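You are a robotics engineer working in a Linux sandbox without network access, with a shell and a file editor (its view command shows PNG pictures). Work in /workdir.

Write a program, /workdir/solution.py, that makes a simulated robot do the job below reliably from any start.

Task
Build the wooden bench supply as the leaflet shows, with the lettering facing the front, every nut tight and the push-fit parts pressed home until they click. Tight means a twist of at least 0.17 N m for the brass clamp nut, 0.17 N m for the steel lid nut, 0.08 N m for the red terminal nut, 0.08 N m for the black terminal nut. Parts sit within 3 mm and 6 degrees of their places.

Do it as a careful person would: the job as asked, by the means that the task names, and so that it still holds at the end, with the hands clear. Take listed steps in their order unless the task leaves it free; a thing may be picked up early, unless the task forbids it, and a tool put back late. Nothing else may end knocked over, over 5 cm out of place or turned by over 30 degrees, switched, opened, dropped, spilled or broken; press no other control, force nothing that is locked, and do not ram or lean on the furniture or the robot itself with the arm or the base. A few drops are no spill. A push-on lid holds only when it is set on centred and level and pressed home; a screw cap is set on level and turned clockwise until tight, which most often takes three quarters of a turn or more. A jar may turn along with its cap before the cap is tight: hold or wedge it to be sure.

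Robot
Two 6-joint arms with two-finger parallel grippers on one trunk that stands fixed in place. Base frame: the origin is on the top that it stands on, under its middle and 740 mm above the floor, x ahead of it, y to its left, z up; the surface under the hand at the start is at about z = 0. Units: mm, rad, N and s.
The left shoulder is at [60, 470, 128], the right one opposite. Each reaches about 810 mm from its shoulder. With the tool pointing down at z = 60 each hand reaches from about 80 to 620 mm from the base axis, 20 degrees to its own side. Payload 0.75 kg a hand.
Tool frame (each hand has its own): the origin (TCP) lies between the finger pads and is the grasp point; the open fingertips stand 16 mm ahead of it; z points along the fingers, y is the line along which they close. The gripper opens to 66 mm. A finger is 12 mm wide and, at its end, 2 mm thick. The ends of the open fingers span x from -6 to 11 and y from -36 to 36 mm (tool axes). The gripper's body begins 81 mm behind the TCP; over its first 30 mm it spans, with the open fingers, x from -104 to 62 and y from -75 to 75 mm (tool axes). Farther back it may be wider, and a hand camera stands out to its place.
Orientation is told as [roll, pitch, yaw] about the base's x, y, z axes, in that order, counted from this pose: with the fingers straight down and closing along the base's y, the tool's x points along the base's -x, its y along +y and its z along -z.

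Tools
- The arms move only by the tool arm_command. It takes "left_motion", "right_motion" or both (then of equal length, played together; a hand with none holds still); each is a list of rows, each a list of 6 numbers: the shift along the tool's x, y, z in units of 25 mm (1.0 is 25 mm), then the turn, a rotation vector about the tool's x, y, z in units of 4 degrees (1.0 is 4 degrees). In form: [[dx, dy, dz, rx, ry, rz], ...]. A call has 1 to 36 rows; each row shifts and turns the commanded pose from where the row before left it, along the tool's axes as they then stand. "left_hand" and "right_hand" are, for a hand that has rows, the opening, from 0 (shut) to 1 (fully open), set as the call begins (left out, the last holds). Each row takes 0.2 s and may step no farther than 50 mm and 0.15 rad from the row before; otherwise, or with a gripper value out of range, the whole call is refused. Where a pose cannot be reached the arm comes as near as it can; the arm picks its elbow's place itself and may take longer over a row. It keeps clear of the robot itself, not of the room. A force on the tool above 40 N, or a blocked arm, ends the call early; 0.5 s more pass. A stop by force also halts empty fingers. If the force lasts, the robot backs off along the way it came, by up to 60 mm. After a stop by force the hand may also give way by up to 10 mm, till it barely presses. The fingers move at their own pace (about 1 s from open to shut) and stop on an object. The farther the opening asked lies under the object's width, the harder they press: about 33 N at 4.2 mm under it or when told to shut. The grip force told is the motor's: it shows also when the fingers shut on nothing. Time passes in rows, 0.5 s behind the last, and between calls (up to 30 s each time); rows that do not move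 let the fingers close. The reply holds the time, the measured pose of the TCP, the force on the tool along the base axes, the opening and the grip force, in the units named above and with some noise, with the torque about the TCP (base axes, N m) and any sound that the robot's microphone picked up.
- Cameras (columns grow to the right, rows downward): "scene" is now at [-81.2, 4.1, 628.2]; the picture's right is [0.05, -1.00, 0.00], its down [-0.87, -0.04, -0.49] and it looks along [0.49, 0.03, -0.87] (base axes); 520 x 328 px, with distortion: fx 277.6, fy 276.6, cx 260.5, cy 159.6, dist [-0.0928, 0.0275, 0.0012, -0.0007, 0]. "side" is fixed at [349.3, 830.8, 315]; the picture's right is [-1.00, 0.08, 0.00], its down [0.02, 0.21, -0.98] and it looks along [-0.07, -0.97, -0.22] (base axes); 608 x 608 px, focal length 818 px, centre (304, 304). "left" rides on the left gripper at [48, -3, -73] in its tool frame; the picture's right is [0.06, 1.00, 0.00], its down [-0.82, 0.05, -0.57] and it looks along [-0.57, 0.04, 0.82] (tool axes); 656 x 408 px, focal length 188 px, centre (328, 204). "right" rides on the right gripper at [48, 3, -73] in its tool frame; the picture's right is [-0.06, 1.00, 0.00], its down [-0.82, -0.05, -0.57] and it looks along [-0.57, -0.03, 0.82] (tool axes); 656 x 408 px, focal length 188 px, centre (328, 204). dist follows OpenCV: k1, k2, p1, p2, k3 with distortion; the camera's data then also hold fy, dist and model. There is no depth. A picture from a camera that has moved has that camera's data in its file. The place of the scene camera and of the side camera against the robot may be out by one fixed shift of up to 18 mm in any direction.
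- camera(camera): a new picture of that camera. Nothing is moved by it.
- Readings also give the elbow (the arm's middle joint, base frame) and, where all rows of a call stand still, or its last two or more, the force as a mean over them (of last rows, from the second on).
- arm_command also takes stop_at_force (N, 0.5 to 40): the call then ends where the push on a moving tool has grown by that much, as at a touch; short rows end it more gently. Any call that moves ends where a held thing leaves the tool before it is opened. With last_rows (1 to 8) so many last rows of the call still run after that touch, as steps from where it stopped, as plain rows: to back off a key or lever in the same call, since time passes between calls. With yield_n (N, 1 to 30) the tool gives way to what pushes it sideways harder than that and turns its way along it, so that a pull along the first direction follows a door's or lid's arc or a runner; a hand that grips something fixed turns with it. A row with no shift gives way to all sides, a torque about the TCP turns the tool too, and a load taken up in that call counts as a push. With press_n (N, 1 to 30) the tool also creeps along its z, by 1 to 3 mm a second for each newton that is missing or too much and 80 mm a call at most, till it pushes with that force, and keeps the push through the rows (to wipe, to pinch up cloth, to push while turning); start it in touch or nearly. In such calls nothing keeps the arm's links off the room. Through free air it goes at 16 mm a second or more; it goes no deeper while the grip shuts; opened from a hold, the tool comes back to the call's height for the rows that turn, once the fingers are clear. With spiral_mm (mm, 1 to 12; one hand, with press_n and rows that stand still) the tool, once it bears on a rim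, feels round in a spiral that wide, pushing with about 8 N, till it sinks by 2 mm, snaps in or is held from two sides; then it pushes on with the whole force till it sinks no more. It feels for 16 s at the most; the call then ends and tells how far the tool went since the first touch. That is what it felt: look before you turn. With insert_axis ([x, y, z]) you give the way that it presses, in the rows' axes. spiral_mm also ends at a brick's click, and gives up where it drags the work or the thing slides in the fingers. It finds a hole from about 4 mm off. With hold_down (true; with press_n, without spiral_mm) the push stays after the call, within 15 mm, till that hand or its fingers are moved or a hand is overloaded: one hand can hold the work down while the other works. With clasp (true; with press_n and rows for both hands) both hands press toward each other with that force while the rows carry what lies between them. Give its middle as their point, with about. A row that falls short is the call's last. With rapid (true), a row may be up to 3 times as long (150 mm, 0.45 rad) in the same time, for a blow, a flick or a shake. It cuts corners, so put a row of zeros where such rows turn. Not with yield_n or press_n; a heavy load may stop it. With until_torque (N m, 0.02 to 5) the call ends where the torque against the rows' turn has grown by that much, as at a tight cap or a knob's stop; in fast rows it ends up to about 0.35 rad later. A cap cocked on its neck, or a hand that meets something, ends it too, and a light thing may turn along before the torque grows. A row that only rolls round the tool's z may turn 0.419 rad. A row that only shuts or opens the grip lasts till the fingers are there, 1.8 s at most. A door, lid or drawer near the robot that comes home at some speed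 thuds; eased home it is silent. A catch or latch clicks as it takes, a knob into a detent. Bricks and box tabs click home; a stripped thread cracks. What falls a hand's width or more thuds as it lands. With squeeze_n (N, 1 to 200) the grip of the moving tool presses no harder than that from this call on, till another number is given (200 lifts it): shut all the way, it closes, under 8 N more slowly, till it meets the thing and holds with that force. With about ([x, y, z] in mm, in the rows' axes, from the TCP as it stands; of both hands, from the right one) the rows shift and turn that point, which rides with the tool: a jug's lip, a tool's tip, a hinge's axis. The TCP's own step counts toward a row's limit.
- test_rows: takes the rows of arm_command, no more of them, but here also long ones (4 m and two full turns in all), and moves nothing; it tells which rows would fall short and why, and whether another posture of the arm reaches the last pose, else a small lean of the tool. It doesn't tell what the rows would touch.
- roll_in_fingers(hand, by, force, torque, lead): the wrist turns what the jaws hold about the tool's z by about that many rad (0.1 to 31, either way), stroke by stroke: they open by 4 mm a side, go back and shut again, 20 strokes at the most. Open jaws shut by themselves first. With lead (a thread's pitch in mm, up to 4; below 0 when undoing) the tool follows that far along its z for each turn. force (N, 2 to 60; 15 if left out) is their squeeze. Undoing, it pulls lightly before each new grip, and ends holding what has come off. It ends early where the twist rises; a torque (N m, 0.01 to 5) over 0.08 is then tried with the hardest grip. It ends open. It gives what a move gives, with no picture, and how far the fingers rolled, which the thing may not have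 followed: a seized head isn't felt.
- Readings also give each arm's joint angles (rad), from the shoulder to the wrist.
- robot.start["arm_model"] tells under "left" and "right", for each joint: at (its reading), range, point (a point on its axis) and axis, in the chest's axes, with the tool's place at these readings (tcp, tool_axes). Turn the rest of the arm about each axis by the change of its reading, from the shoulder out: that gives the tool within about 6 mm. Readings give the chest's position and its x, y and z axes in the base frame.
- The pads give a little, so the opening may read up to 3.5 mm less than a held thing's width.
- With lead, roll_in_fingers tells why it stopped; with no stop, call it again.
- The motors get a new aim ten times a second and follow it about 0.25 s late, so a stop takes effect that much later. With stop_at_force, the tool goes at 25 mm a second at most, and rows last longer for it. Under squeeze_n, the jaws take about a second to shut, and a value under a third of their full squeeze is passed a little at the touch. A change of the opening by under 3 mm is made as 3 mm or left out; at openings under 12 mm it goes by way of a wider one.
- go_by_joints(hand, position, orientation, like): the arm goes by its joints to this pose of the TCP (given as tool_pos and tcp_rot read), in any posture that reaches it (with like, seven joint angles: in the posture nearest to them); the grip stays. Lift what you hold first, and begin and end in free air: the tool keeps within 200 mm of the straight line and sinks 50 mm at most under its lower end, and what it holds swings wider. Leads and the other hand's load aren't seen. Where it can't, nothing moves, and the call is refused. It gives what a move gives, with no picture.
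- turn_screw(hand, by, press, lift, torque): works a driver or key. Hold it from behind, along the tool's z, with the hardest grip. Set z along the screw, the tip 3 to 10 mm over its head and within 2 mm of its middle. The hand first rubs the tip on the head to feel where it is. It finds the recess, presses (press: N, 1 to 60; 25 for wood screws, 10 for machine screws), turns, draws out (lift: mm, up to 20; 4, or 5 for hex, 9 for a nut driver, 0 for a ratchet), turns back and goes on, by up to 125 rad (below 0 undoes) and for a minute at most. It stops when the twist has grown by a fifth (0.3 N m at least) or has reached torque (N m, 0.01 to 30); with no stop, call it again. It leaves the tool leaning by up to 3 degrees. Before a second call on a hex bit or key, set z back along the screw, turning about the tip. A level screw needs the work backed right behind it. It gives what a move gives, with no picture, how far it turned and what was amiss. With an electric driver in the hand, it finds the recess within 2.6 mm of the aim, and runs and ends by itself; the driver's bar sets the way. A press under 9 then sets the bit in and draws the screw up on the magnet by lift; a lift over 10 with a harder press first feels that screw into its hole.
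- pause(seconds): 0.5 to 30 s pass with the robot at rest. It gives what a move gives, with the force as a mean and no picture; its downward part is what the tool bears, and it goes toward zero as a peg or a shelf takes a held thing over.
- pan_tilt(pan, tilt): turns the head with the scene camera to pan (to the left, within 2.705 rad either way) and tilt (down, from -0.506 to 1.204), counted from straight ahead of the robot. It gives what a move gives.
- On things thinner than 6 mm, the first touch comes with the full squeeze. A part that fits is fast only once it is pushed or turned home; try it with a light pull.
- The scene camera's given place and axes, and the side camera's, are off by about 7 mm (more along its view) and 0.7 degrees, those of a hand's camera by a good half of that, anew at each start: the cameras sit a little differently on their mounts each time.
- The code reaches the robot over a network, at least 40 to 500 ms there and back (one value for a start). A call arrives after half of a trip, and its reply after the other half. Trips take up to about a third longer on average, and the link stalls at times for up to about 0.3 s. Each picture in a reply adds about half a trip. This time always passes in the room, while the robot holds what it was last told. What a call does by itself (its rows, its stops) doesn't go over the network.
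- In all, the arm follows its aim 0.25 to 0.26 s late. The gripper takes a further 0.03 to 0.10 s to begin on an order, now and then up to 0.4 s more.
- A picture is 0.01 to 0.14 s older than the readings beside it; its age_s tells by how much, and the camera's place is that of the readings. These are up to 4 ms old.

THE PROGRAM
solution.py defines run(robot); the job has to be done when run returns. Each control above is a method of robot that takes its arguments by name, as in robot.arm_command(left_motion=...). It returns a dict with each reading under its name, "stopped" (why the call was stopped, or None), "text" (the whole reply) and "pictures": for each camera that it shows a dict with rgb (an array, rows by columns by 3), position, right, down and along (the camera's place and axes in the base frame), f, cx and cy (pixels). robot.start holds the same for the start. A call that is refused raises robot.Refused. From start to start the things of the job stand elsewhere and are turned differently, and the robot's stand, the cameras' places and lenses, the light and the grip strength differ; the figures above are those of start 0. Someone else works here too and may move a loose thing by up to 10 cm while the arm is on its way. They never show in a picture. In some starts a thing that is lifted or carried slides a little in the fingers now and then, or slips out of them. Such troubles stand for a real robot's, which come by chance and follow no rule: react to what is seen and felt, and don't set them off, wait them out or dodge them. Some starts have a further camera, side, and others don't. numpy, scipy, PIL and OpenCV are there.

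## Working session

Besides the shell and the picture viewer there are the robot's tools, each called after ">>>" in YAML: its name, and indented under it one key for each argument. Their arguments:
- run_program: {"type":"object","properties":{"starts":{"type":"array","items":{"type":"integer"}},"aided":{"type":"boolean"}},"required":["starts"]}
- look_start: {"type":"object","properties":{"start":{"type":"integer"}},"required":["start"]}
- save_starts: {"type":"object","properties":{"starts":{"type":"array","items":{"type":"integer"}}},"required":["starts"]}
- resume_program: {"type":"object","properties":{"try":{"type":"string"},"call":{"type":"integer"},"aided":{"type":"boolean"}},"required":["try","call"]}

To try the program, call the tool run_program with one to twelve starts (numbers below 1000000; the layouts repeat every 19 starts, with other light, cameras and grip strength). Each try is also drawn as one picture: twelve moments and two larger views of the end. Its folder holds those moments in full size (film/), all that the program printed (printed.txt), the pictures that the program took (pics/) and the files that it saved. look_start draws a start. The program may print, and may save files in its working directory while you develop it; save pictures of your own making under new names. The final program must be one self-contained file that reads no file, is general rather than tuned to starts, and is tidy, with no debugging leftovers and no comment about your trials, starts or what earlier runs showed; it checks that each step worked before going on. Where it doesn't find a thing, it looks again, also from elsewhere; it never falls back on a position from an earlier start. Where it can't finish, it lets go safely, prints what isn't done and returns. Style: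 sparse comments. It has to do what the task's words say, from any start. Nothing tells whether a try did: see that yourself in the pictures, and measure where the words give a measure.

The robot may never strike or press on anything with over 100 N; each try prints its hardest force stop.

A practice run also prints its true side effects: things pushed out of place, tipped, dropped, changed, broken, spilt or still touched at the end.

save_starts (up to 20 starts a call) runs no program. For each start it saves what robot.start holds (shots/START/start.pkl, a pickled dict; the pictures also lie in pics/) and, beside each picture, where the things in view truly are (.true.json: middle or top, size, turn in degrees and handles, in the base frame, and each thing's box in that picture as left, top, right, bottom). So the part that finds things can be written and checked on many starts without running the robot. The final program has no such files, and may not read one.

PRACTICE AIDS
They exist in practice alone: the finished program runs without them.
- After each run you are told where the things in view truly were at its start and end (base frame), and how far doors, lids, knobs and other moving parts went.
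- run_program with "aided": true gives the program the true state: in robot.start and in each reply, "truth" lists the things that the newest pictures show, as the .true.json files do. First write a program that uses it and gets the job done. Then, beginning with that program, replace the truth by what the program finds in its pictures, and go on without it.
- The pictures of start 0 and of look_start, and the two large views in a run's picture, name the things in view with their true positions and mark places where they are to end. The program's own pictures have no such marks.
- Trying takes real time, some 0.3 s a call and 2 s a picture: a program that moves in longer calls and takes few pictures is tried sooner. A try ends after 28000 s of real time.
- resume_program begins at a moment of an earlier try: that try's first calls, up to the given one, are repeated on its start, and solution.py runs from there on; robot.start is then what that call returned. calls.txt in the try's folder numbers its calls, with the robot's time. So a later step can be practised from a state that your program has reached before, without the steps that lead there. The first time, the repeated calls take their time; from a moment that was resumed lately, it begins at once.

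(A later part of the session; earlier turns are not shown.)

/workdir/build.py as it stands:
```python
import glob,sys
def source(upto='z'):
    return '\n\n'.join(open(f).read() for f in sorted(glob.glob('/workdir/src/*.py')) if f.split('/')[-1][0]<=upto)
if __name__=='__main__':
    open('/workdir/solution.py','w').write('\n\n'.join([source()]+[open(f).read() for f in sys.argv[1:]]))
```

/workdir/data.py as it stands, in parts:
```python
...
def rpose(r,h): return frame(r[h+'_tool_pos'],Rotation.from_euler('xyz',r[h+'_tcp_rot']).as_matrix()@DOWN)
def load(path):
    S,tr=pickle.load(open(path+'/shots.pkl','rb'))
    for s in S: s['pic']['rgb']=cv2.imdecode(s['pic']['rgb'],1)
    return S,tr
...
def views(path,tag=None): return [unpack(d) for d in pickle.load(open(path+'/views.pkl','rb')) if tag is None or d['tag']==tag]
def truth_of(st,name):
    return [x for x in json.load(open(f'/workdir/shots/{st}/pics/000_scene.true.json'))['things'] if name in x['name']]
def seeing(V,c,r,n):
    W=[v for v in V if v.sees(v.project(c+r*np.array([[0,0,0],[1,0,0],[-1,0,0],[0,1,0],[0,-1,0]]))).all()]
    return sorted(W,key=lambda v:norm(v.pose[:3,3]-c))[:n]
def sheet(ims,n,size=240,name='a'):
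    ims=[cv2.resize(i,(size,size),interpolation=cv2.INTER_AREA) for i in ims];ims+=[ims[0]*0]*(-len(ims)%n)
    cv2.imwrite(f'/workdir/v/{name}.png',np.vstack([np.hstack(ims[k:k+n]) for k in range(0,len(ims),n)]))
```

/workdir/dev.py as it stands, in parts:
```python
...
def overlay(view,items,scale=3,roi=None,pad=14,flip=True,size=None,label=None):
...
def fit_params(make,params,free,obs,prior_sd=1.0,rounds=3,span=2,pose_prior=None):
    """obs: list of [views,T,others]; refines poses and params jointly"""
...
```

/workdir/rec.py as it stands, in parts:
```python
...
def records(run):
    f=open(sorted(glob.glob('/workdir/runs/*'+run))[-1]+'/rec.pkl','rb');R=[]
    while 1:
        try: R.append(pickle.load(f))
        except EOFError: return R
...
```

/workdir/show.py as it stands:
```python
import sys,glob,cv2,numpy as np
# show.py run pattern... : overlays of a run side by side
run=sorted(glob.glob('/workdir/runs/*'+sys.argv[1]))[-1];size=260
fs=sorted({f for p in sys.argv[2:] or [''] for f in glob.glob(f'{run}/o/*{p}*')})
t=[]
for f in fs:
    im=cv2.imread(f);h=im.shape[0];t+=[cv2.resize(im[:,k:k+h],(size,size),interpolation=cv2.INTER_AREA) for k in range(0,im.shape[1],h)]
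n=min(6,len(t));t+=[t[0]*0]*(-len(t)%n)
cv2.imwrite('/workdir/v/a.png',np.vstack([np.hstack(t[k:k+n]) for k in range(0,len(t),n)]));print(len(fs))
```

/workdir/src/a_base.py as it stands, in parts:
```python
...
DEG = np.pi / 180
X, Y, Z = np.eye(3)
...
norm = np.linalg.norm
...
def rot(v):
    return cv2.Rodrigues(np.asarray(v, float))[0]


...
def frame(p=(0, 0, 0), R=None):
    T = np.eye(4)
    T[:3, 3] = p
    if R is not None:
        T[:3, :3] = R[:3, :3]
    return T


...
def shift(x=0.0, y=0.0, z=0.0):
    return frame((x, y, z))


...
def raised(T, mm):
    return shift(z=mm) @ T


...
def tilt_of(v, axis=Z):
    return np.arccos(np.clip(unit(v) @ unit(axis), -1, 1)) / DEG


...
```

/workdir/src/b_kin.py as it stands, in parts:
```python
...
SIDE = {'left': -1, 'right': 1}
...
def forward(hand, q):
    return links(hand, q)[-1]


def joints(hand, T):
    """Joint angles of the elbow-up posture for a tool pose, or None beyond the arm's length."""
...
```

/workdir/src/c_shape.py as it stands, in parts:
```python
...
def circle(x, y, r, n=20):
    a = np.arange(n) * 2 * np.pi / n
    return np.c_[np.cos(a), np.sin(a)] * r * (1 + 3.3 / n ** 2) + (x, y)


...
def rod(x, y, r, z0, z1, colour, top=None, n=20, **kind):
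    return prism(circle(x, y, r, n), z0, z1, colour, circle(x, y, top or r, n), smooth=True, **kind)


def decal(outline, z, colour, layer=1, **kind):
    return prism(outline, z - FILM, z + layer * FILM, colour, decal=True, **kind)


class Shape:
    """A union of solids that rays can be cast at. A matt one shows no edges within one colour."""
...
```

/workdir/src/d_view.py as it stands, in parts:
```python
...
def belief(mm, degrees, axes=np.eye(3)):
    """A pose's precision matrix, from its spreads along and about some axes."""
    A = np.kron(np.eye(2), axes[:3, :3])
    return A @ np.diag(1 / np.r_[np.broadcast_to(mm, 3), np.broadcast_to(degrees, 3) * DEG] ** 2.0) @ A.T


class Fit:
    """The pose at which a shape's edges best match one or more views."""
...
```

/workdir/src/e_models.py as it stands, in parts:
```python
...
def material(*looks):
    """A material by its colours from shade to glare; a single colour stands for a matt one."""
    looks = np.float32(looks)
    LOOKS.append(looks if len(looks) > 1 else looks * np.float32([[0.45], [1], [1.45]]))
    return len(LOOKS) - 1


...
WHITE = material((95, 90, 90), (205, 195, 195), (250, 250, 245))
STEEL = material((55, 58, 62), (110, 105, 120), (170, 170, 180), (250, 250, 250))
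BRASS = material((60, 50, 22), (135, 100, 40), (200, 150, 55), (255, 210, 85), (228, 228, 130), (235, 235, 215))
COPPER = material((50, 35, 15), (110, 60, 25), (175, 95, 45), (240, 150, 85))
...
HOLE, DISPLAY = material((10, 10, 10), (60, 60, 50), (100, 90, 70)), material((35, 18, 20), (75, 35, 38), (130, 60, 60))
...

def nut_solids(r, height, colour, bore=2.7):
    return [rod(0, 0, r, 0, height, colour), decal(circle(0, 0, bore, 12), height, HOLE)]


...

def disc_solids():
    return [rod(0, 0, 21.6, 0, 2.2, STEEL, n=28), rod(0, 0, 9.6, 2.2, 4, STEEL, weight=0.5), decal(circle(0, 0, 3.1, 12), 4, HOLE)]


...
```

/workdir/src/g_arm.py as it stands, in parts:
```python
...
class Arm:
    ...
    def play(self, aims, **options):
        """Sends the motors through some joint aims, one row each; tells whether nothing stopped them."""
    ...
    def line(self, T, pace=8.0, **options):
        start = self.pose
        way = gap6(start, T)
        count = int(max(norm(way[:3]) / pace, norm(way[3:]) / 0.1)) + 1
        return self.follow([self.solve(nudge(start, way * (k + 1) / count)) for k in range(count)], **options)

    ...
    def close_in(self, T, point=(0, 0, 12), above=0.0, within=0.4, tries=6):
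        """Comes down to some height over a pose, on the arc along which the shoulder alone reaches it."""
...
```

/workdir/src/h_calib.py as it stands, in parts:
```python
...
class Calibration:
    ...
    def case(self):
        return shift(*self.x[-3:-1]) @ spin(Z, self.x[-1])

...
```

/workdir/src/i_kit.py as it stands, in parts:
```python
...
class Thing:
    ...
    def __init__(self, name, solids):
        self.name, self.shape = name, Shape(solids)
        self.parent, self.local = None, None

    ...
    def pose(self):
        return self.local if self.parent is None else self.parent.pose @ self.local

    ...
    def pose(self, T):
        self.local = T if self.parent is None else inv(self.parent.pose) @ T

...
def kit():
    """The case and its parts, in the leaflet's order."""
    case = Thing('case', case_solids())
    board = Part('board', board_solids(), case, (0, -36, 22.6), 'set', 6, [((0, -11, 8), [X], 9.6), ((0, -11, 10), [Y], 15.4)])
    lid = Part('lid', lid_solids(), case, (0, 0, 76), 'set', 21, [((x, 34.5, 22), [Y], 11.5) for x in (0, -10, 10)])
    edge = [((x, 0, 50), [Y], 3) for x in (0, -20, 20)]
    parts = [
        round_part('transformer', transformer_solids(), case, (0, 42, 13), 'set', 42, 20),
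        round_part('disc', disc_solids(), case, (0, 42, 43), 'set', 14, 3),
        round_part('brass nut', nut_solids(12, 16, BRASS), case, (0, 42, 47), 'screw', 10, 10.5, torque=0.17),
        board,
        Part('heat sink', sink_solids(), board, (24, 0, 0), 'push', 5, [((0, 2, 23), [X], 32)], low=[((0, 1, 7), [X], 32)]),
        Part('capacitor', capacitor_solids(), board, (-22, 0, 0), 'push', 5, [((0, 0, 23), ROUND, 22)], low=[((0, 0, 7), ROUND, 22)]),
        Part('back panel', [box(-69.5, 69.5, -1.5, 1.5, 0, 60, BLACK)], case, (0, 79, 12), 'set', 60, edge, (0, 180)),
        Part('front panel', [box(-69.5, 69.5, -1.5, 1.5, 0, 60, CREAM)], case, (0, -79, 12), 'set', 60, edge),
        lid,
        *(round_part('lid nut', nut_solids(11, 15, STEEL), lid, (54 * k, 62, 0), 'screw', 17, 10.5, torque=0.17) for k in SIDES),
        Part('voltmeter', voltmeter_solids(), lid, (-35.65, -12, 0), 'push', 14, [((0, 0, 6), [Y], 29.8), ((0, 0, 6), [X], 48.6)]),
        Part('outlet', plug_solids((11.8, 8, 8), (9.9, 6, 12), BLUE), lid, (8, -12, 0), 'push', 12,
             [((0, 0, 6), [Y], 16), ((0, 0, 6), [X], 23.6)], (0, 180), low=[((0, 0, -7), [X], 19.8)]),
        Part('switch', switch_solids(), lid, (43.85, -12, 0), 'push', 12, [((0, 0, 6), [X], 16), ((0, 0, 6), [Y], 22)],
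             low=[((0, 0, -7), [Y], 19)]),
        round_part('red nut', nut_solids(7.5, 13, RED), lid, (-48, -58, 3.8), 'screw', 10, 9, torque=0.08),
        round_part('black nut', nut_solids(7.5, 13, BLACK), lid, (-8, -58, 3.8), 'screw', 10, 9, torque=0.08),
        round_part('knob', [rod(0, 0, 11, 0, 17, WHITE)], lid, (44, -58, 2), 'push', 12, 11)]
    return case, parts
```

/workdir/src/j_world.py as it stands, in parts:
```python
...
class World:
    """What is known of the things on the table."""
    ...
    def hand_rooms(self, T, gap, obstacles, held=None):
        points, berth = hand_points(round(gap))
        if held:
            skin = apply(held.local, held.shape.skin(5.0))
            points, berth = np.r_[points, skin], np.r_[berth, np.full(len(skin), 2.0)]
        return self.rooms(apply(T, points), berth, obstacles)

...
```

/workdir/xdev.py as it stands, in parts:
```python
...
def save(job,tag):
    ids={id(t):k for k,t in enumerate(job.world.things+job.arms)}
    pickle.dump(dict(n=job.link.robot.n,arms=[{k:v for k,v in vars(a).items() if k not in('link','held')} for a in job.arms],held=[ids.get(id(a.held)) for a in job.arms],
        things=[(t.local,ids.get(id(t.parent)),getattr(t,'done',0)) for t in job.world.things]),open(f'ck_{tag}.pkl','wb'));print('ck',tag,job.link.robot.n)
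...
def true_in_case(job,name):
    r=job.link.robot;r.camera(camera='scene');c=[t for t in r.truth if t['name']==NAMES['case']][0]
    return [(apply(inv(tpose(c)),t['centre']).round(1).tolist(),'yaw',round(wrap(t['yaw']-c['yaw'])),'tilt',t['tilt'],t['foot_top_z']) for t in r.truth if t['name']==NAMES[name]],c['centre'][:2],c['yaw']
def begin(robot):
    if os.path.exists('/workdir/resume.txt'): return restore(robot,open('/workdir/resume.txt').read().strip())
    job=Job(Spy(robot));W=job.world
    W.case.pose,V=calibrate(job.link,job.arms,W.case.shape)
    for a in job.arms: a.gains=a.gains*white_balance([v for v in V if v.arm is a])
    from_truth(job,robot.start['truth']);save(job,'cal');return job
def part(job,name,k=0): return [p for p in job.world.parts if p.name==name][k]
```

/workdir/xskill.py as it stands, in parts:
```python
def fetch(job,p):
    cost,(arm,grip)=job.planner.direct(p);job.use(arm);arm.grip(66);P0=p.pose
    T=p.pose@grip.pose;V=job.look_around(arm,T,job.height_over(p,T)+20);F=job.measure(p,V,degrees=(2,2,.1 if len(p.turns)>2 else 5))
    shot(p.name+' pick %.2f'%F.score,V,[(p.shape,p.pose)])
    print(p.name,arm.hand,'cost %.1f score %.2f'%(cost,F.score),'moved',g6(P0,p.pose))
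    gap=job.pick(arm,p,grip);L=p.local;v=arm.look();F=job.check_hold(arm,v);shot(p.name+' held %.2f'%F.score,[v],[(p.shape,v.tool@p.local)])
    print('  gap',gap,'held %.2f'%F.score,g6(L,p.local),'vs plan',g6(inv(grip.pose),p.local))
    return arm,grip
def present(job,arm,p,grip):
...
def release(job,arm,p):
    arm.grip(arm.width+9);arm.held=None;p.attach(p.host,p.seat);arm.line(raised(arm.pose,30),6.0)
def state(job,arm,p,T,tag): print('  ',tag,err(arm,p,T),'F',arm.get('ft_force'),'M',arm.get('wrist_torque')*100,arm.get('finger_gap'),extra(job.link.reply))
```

View /workdir/v/a.png

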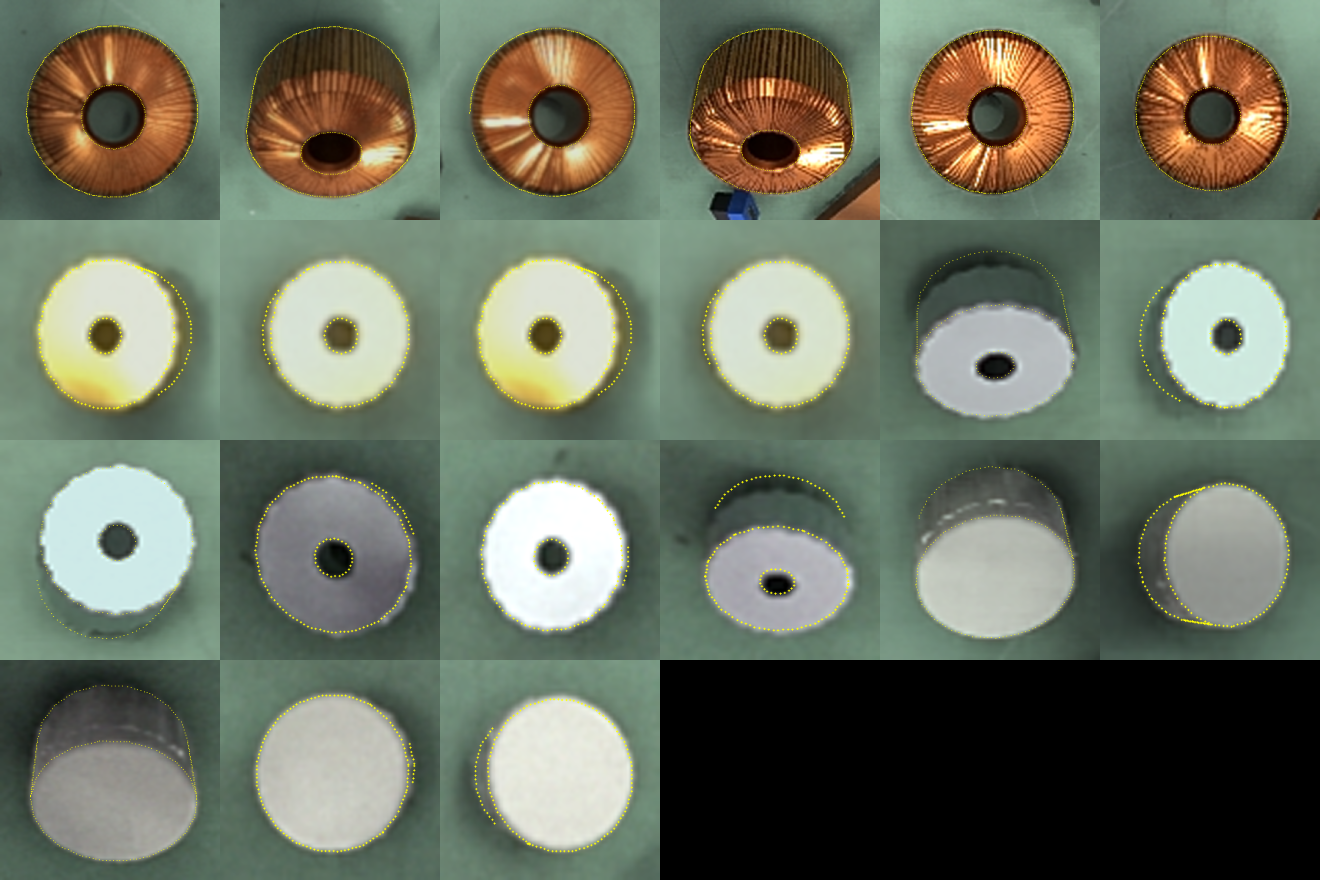

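```bash
cd /workdir && python3 - <<'E'
s=open('/workdir/src/e_models.py').read()
a=s.index('def nut_solids');b=s.index('def disc_solids')
s=s[:a]+'''def nut_solids(r, foot, height, colour):
    return [rod(0, 0, 0.55 * r, 0, foot, colour, weight=0), rod(0, 0, r, foot, height, colour), decal(circle(0, 0, 2.65, 12), height, HOLE)]


def transformer_solids():
    return [rod(0, 0, 25, 0, 3.3, COPPER, top=28.3, n=28), rod(0, 0, 28.3, 3.3, 25.9, COPPER, n=28),
            rod(0, 0, 28.3, 25.9, 30, COPPER, top=24.7, n=28), decal(circle(0, 0, 10.3), 30, HOLE, weight=0.7)]


'''+s[b:]
s=s.replace("STEEL = material((55, 58, 62), (110, 105, 120), (170, 170, 180), (250, 250, 250))","STEEL = material((60, 80, 72), (60, 60, 66), (110, 105, 120), (170, 170, 180), (205, 235, 232), (250, 250, 250))")
open('/workdir/src/e_models.py','w').write(s)
s=open('/workdir/src/i_kit.py').read()
s=s.replace("nut_solids(12, 16, BRASS)","nut_solids(11.7, 5, 16, BRASS)").replace("nut_solids(11, 15, STEEL)","nut_solids(10.65, 5, 15, STEEL)").replace("nut_solids(7.5, 13,","nut_solids(7.5, 0.1, 13,").replace("rod(0, 0, 11, 0, 17, WHITE)","rod(0, 0, 10.85, 0, 17, WHITE)")
s=s.replace("self.name, self.shape = name, Shape(solids)","self.name, self.shape = name, Shape(solids, matt=name == 'transformer')")
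open('/workdir/src/i_kit.py','w').write(s)
E
cat > t.py <<'E'
from data import *
ims=[]
for nm,col,r,h in(('brass',BRASS,11.7,16),('lid nut',STEEL,10.65,15)):
    mk=lambda p:Shape(nut_solids(p['r'],p['f'],h,col));obs=[]
    for st in(7,15):
        V=views(f'runs/013_start{st}')
        for t in truth_of(st,nm):
            c=np.array(t['centre']);W=[v for v in seeing(V,c,10,6) if norm(v.pose[:3,3]-c)<200]
            if len(W)>1: obs.append([W,Fit(mk(dict(r=r,f=5)),W,shift(c[0],c[1],-2),belief((10,10,2),.3),spans=(10,6,3)).pose,()])
    p=fit_params(mk,dict(r=r,f=5),['r','f'],obs,2.0,4,pose_prior=lambda T:belief((10,10,2),(.3,.3,.1)));print([o[1][2,3].round(1) for o in obs])
    ims+=[overlay(v,[(mk(p),o[1])],size=300,flip=False,pad=8) for o in obs[:1]+obs[-1:] for v in sorted(o[0],key=lambda v:-tilt_of(v.pose[:3,3]-o[1][:3,3]))[:3]]
sheet(ims,6,200)
E
python3 t.py
cat > e4.py <<'E'
def run(robot):
    job=begin(robot);l,r=job.arms
    for n in('transformer','disc','brass nut'):
        p=part(job,n);arm,grip=fetch(job,p);T=present(job,arm,p,grip);save(job,n[:4]+'_over');pickle.dump(T,open(n[:4]+'T.pkl','wb'))
        if n=='transformer': arm.line(raised(T,19),3.0);arm.close_in(raised(T,17),p.local[:3,3],2.5);state(job,arm,p,T,'sleeve')
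        arm.play([arm.aim]*6,press_n=8,spiral_mm=4,insert_axis=(-Z@arm.pose[:3,:3]).tolist());state(job,arm,p,T,'spiral')
        if n=='brass nut': break
        release(job,arm,p);print(true_in_case(job,n));save(job,n)
    print(true_in_case(job,'brass nut'));save(job,'nut')
    for k in range(6):
        arm.play([arm.aim+np.eye(6)[5]*SIDE[arm.hand]*.85]*2);state(job,arm,p,T,'roll')
    print(true_in_case(job,'brass nut'))
E
rm -f resume.txt; python3 build.py xdev.py xskill.py e4.py
```

```text
score [0.41 0.47]
r=11.58(0.04), f=4.48(0.19)
[np.float64(-3.0), np.float64(-3.3)]
score [0.67 0.66]
r=10.68(0.02), f=3.84(0.15)
[np.float64(-2.6), np.float64(-3.9)]
```

View /workdir/v/a.png

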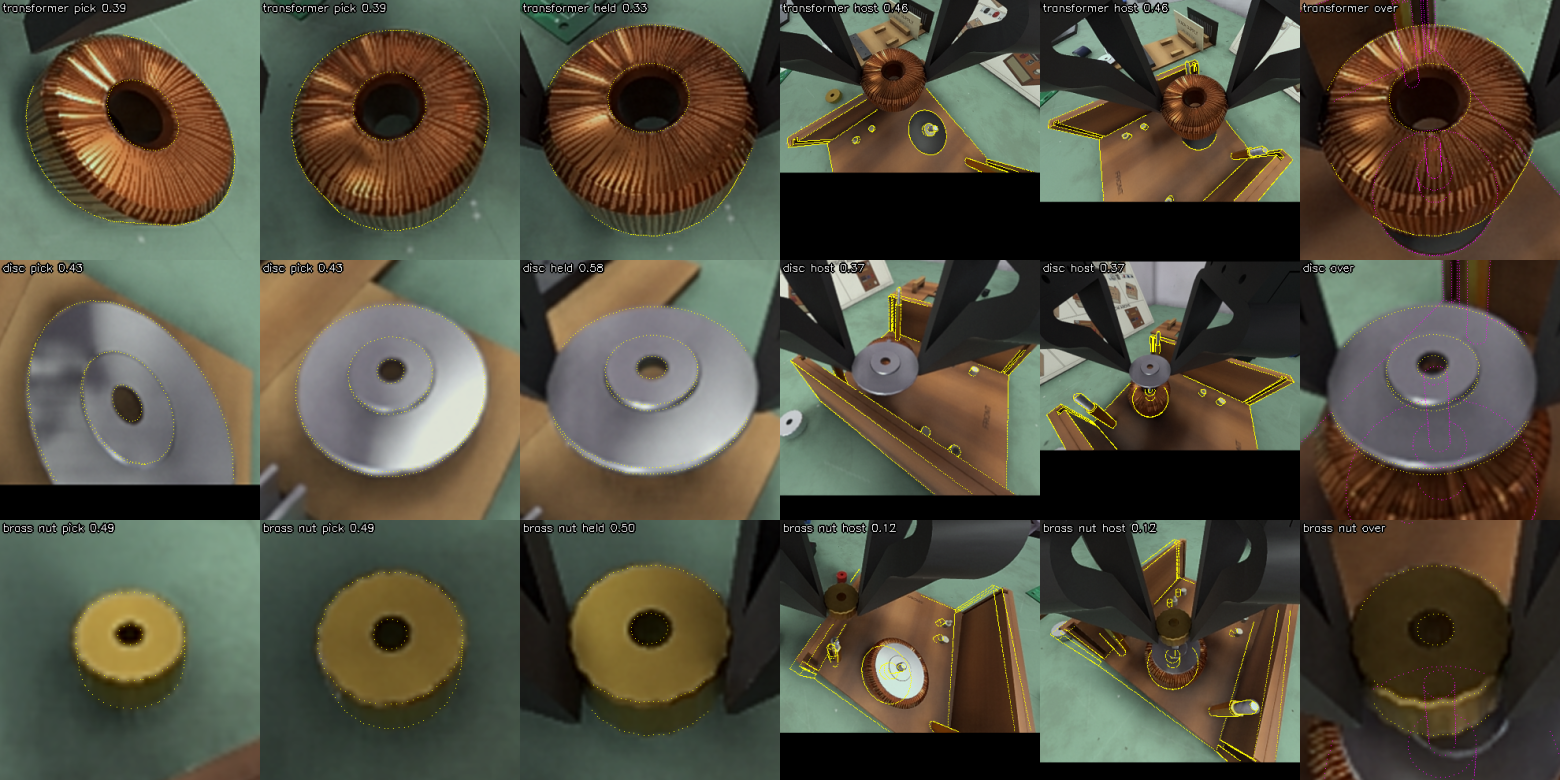

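>>> run_program:
  starts: [7]
  aided: true

```text
start 7: the program ran to its end; ended at 296 s after 161 calls; force stops 0; side effects: ws case is still touched; ws ring nut is still touched; picture: runs/019_start7/film.png
truly, at the start (base frame, mm): plywood supply case middle [301.0, -66.0, 46.0], turned -89.0 degrees; ring transformer middle [153.0, 69.0, 15.0], turned -88.0 degrees; steel clamp disc middle [245.0, 185.0, 18.0], turned -87.0 degrees; green regulator board middle [130.0, 174.0, 8.0], turned -130.0 degrees; cream front panel middle [456.0, 170.0, 36.0], turned -87.0 degrees; black back panel middle [501.0, 173.0, 36.0], turned -87.0 degrees; plywood supply lid middle [396.0, -333.0, 17.0], turned -88.0 degrees; brass clamp nut middle [238.0, 64.0, 8.0], turned 22.0 degrees; blue smoothing capacitor middle [191.0, 267.0, 11.0], turned -45.0 degrees; finned heat sink middle [259.0, 234.0, 9.0], turned 3.0 degrees; steel lid nut middle [384.0, 40.0, 8.0], turned 89.0 degrees; steel lid nut middle [375.0, -204.0, 8.0], turned -78.0 degrees; black panel voltmeter middle [227.0, -265.0, 12.0], turned 16.0 degrees; red rocker switch middle [305.0, -218.0, 8.0], turned -47.0 degrees; blue charging outlet middle [115.0, -353.0, 8.0], turned 114.0 degrees; white voltage knob middle [54.0, -68.0, 9.0], turned -142.0 degrees
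truly, at the end (base frame, mm): plywood supply case middle [298.0, -59.0, 46.0], turned -94.0 degrees; ring transformer middle [341.0, -61.0, 28.0], turned -125.0 degrees; steel clamp disc middle [341.0, -61.0, 45.0], turned -102.0 degrees; green regulator board middle [130.0, 174.0, 8.0], turned -130.0 degrees; cream front panel middle [456.0, 170.0, 36.0], turned -87.0 degrees; black back panel middle [501.0, 173.0, 36.0], turned -87.0 degrees; plywood supply lid middle [396.0, -333.0, 17.0], turned -88.0 degrees; brass clamp nut middle [349.0, -65.0, 62.0], turned -121.0 degrees; blue smoothing capacitor middle [191.0, 267.0, 11.0], turned -45.0 degrees; finned heat sink middle [259.0, 234.0, 9.0], turned 3.0 degrees; steel lid nut middle [384.0, 40.0, 8.0], turned 89.0 degrees; steel lid nut middle [375.0, -204.0, 8.0], turned -78.0 degrees; black panel voltmeter middle [227.0, -265.0, 12.0], turned 16.0 degrees; red rocker switch middle [305.0, -218.0, 8.0], turned -47.0 degrees; blue charging outlet middle [115.0, -353.0, 8.0], turned 114.0 degrees; white voltage knob middle [54.0, -68.0, 9.0], turned -142.0 degrees
ck cal 56
transformer right cost 0.9 score 0.39 moved [-0.8  0.2  0.9  0.4  0.2 -0. ]
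  gap 55.4 held 0.33 [-0.2 -0.5 -0.1  0.1 -0.   0.1] vs plan [-0.8 -0.5 -1.2  0.1 -0.1  0.1]
  host 0.46 [ 0.  -0.3  0.2  0.1 -0.1 -0. ] held 0.39 [ 0.   0.1 -0.3 -0.2 -0.3 -0.3]
  close_in 0.20 6 [ 0.1 -0.  43.5  0.8 -0.5 -0.3]
ck tran_over 83
   sleeve [ 0.7  0.6 19.9  0.4 -0.3 -0. ] F [ 5.7  8.4 -4.4] M [-7.  1. -5.] 55.4 
   spiral [ 2.2  1.6  0.2  1.4 -0.9  0.4] F [ -6.2 -10.9   9. ] M [12. 27. 20.] 55.4 the right tool went since the first touch: [0.1, -1.6, -1.6]
([([-0.2, 43.0, 28.0], 'yaw', -30, 'tilt', 0, [13.0, 43.0])], [302.0, -66.0], -89.0)
ck transformer 89
disc left cost 2.5 score 0.43 moved [-2.   1.7 -0.2  0.2  0.   0. ]
  gap 41.8 held 0.58 [ 0.3 -0.3  0.2  0.4 -0.4 -0.1] vs plan [-0.1 -0.3 -0.1  0.4 -0.6 -0.1]
  host 0.37 [ 0.8  0.2  0.1 -0.  -0.1  0.8] held 0.66 [ 0.1 -0.3 -0.2  0.6  0.2 -0. ]
  close_in 2.43 7 [-0.9  2.  15.2  0.7 -0.2 -0.1]
ck disc_over 117
   spiral [-2.   0.8  3.7 -2.3 -2.   0.7] F [-4.6 10.9 -1.8] M [-10.  -2.   3.] 8.7 the left tool went since the first touch: [-4.3, 5.9, -7.4] | stopped in row 6 (left hand): the held thing left the tool; the commanded pose is now the measured one
([([-0.2, 43.0, 45.0], 'yaw', -8, 'tilt', 0, [43.0, 47.0])], [302.0, -66.0], -89.0)
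ck disc 121
brass nut right cost 0.1 score 0.49 moved [-0.7  0.1  0.6 -1.4  0.4 -0. ]
  gap 22.3 held 0.50 [-0.3 -0.3 -0.4 -0.4  1.4 -0.1] vs plan [-0.3 -0.3 -2.5 -0.4  1.2 -0.1]
  host 0.12 [-0.5  2.6 -0.6 -0.8 -0.3 -2.7] held 0.50 [-0.6 -0.1 -0.1  0.3 -1.1 -0.1]
  close_in 0.15 7 [-0.   0.1 11.4  0.4 -0.3  0.1]
ck bras_over 152
   spiral [ 3.6  1.9 10.3  2.2 -2.  -1.7] F [-3.9 -8.9 10. ] M [4. 6. 5.] 21.8 the right tool went since the first touch: [1.5, -1.0, -1.0]
([([0.6, 48.2, 65.0], 'yaw', -97, 'tilt', 6, [55.0, 75.0])], [298.0, -59.0], -94.0)
ck nut 154
   roll [  4.4   1.8  10.2   3.1  -1.8 -49.2] F [-1.9 -7.9  8.6] M [-11.   0.  12.] 21.8 
   roll [  6.1   0.7  10.2   3.7  -1.4 -97.8] F [-1.2 -7.8 10.3] M [-16.   2.  15.] 22.0 
   roll [   7.7    0.1    7.4    4.2   -0.8 -146.8] F [ 0.9 -4.5 11.4] M [-19.  10.  14.] 22.0 
   roll [  6.4   1.4   7.3  -3.6  -0.6 164.6] F [-1.1 -5.9  8.4] M [-12.  -1.  16.] 21.8 
   roll [  6.3   1.1   6.9  -1.5  -1.4 115.8] F [ 1.9 -2.5  9.2] M [-12.  19.  11.] 21.8 
   roll [ 6.1 -0.7  6.6 -0.2 -1.5 67.1] F [ 0.2 -6.8  7. ] M [-1. -1. 16.] 22.0 
([([2.4, 51.3, 62.0], 'yaw', -27, 'tilt', 4, [53.0, 71.0])], [298.0, -59.0], -94.0)
```

```bash
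cd /workdir && sed -i 's/nut_solids(11.7, 5, 16/nut_solids(11.65, 4.3, 16/; s/nut_solids(10.65, 5, 15/nut_solids(10.68, 4, 15/' src/i_kit.py && python3 show.py 019_start7 && sed -n '118,150p' runs/019_start7/calls.txt | cut -c1-150; cat rec.py
```

```text
12
118 212.8 s arm_command
119 214.5 s arm_command
120 216.6 s arm_command
121 216.7 s camera
122 223.1 s arm_command
123 224.0 s arm_command
124 230.3 s arm_command
125 230.4 s camera
126 232.4 s arm_command
127 232.5 s camera
128 233.8 s arm_command
129 235.1 s arm_command
130 236.2 s arm_command
131 237.4 s arm_command
132 238.5 s arm_command
133 239.5 s arm_command
134 240.6 s arm_command
135 241.6 s arm_command
136 242.8 s arm_command
137 244.8 s arm_command
138 245.0 s camera
139 252.4 s arm_command
140 252.6 s camera
141 256.1 s arm_command
142 256.2 s camera
143 256.5 s camera
144 257.9 s arm_command
145 258.9 s arm_command
146 259.9 s arm_command
147 261.0 s arm_command
148 262.0 s arm_command
149 263.1 s arm_command
150 264.1 s arm_command
from data import *
def records(run):
    f=open(sorted(glob.glob('/workdir/runs/*'+run))[-1]+'/rec.pkl','rb');R=[]
    while 1:
        try: R.append(pickle.load(f))
        except EOFError: return R
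def track(run,h,first=None):
    "commanded joints (offset unknown but fixed) and readings per call"
    ck=pickle.load(open(first,'rb'));C=forward(h,ck['arms'][h=='right']['aim']);out=[]
    for n,k,a,r in records(run):
        if k=='arm_command' and h+'_motion' in a:
            for row in a[h+'_motion']: C=C@frame(np.array(row[:3])*25,rot(np.array(row[3:])*4*DEG))
            out.append((n,joints(h,C),joints(h,rpose(r,h)),len(a[h+'_motion']),r[h+'_finger_gap'],r[h+'_ft_force'],C))
    return out
```

View /workdir/v/a.png

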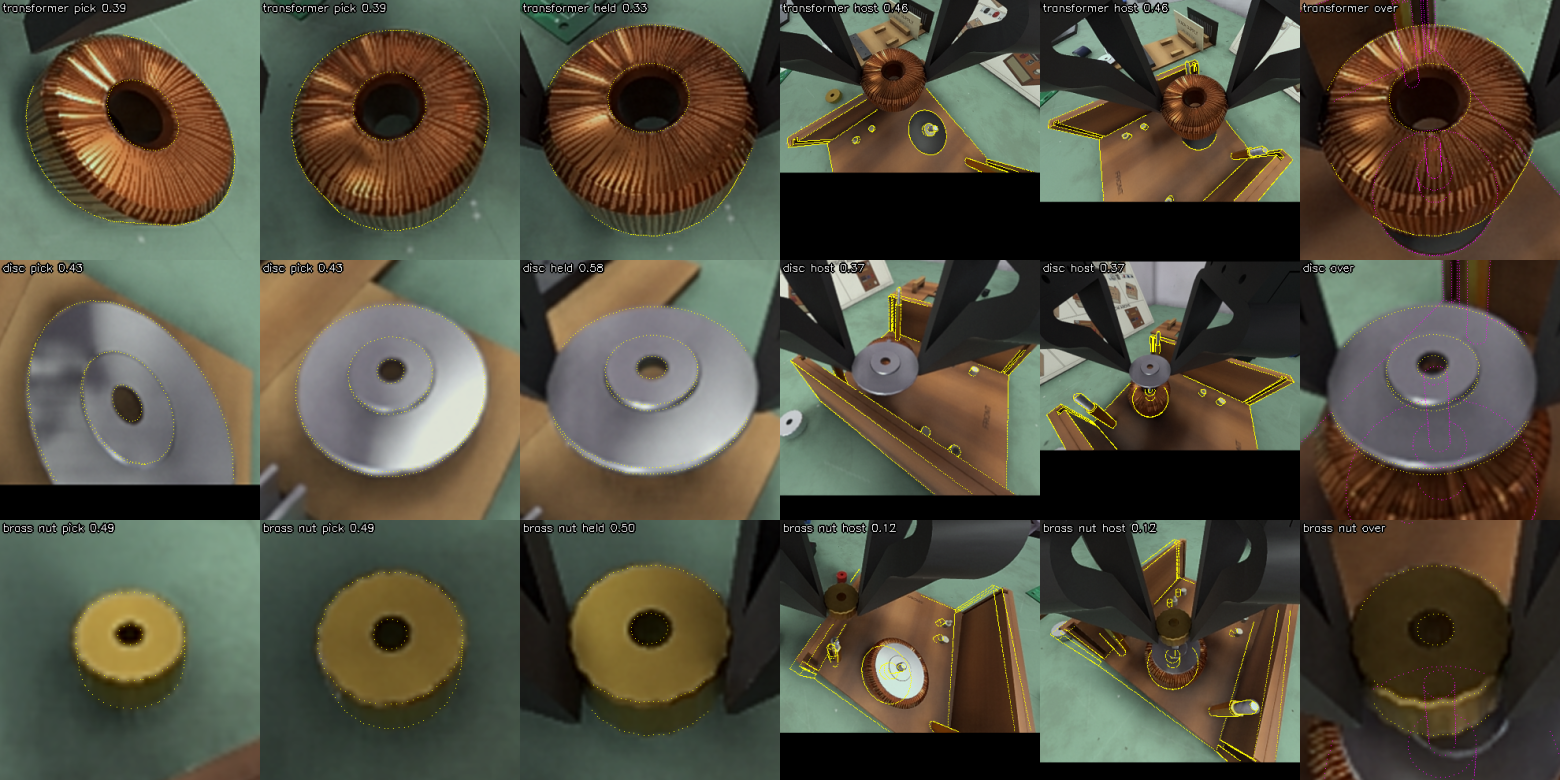

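```bash
cd /workdir && cat > t.py <<'E'
from rec import *
import sys
exec(open('xdev.py').read())
d=pickle.load(open('runs/019_start7/ck_disc.pkl','rb'));W=World();allt=W.things
for t,(l,p,done) in zip(W.things,d['things']): t.local,t.parent=l,None if p is None or p>=len(allt) else allt[p]
off={h:a['offsets'] for h,a in zip(SIDE,d['arms'])};last={}
for n,k,a,r in records('019_start7'):
    if k!='arm_command': continue
    for h in SIDE:
        if h+'_motion' in a:
            if 119<n<142 and h in last and len(a[h+'_motion'])>4:
                C=last[h];m=[]
                for row in a[h+'_motion']:
                    C=C@frame(np.array(row[:3])*25,rot(np.array(row[3:])*4*DEG));T=forward(h,joints(h,C)+off[h]);m.append(W.hand_rooms(T,r[h+'_finger_gap'],[(W.case.shape,W.case.pose)]).min())
                print(n,h,last[h][:3,3],'->',rpose(r,h)[:3,3],np.round(m).astype(int))
        last[h]=rpose(r,h)
E
python3 t.py; python3 - <<'E'
import cv2,glob,numpy as np
f=sorted(glob.glob('/workdir/runs/019_start7/film/*'));print(f)
E
```

```text
120 left [338.1 -69.5  64.6] -> [338.4 -71.8  92.6] [5 5 5 5 5 5 5]
122 left [338.4 -71.8  92.6] -> [201.4 390.3 230. ] [  5   5   5 205 239 273 307 342 343 348 351 354 356 358 359 359 359 358 356 353 350 346 342 311 279 246 211 211]
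124 right [ 200.3 -398.1  220.4] -> [216.4  12.9  86.9] [233 266 298 329 337 343 348 352 355 357 357 357 355 353 349 344 338 331 324 290 259 227 195 163   5   5  -2  -2]
126 right [216.4  12.9  86.9] -> [239.7  61.1  49.5] [1 5 5 5 5 5]
137 right [238.3  64.1  19.7] -> [237.5  62.   42.5] [5 5 5 5 5 5 5]
139 right [237.5  62.   42.5] -> [ 335.2 -124.5  111.1] [  5   5   5 154 186 218 216 216 216 216 216 216 216 216 217 217 217 218 218 218 218 218 218 219 219 219 219 219   5   5   5   5   5]
141 right [ 335.2 -124.5  111.1] -> [342.8 -61.3  89.1] [  5   5 207 239 231 232 231 229 210   5   5   5   5   5]
['/workdir/runs/019_start7/film/00_0s.png', '/workdir/runs/019_start7/film/01_13s.png', '/workdir/runs/019_start7/film/02_39s.png', '/workdir/runs/019_start7/film/03_57s.png', '/workdir/runs/019_start7/film/04_78s.png', '/workdir/runs/019_start7/film/05_102s.png', '/workdir/runs/019_start7/film/06_128s.png', '/workdir/runs/019_start7/film/07_157s.png', '/workdir/runs/019_start7/film/08_185s.png', '/workdir/runs/019_start7/film/09_217s.png', '/workdir/runs/019_start7/film/10_283s.png', '/workdir/runs/019_start7/film/11_296s.png']
```

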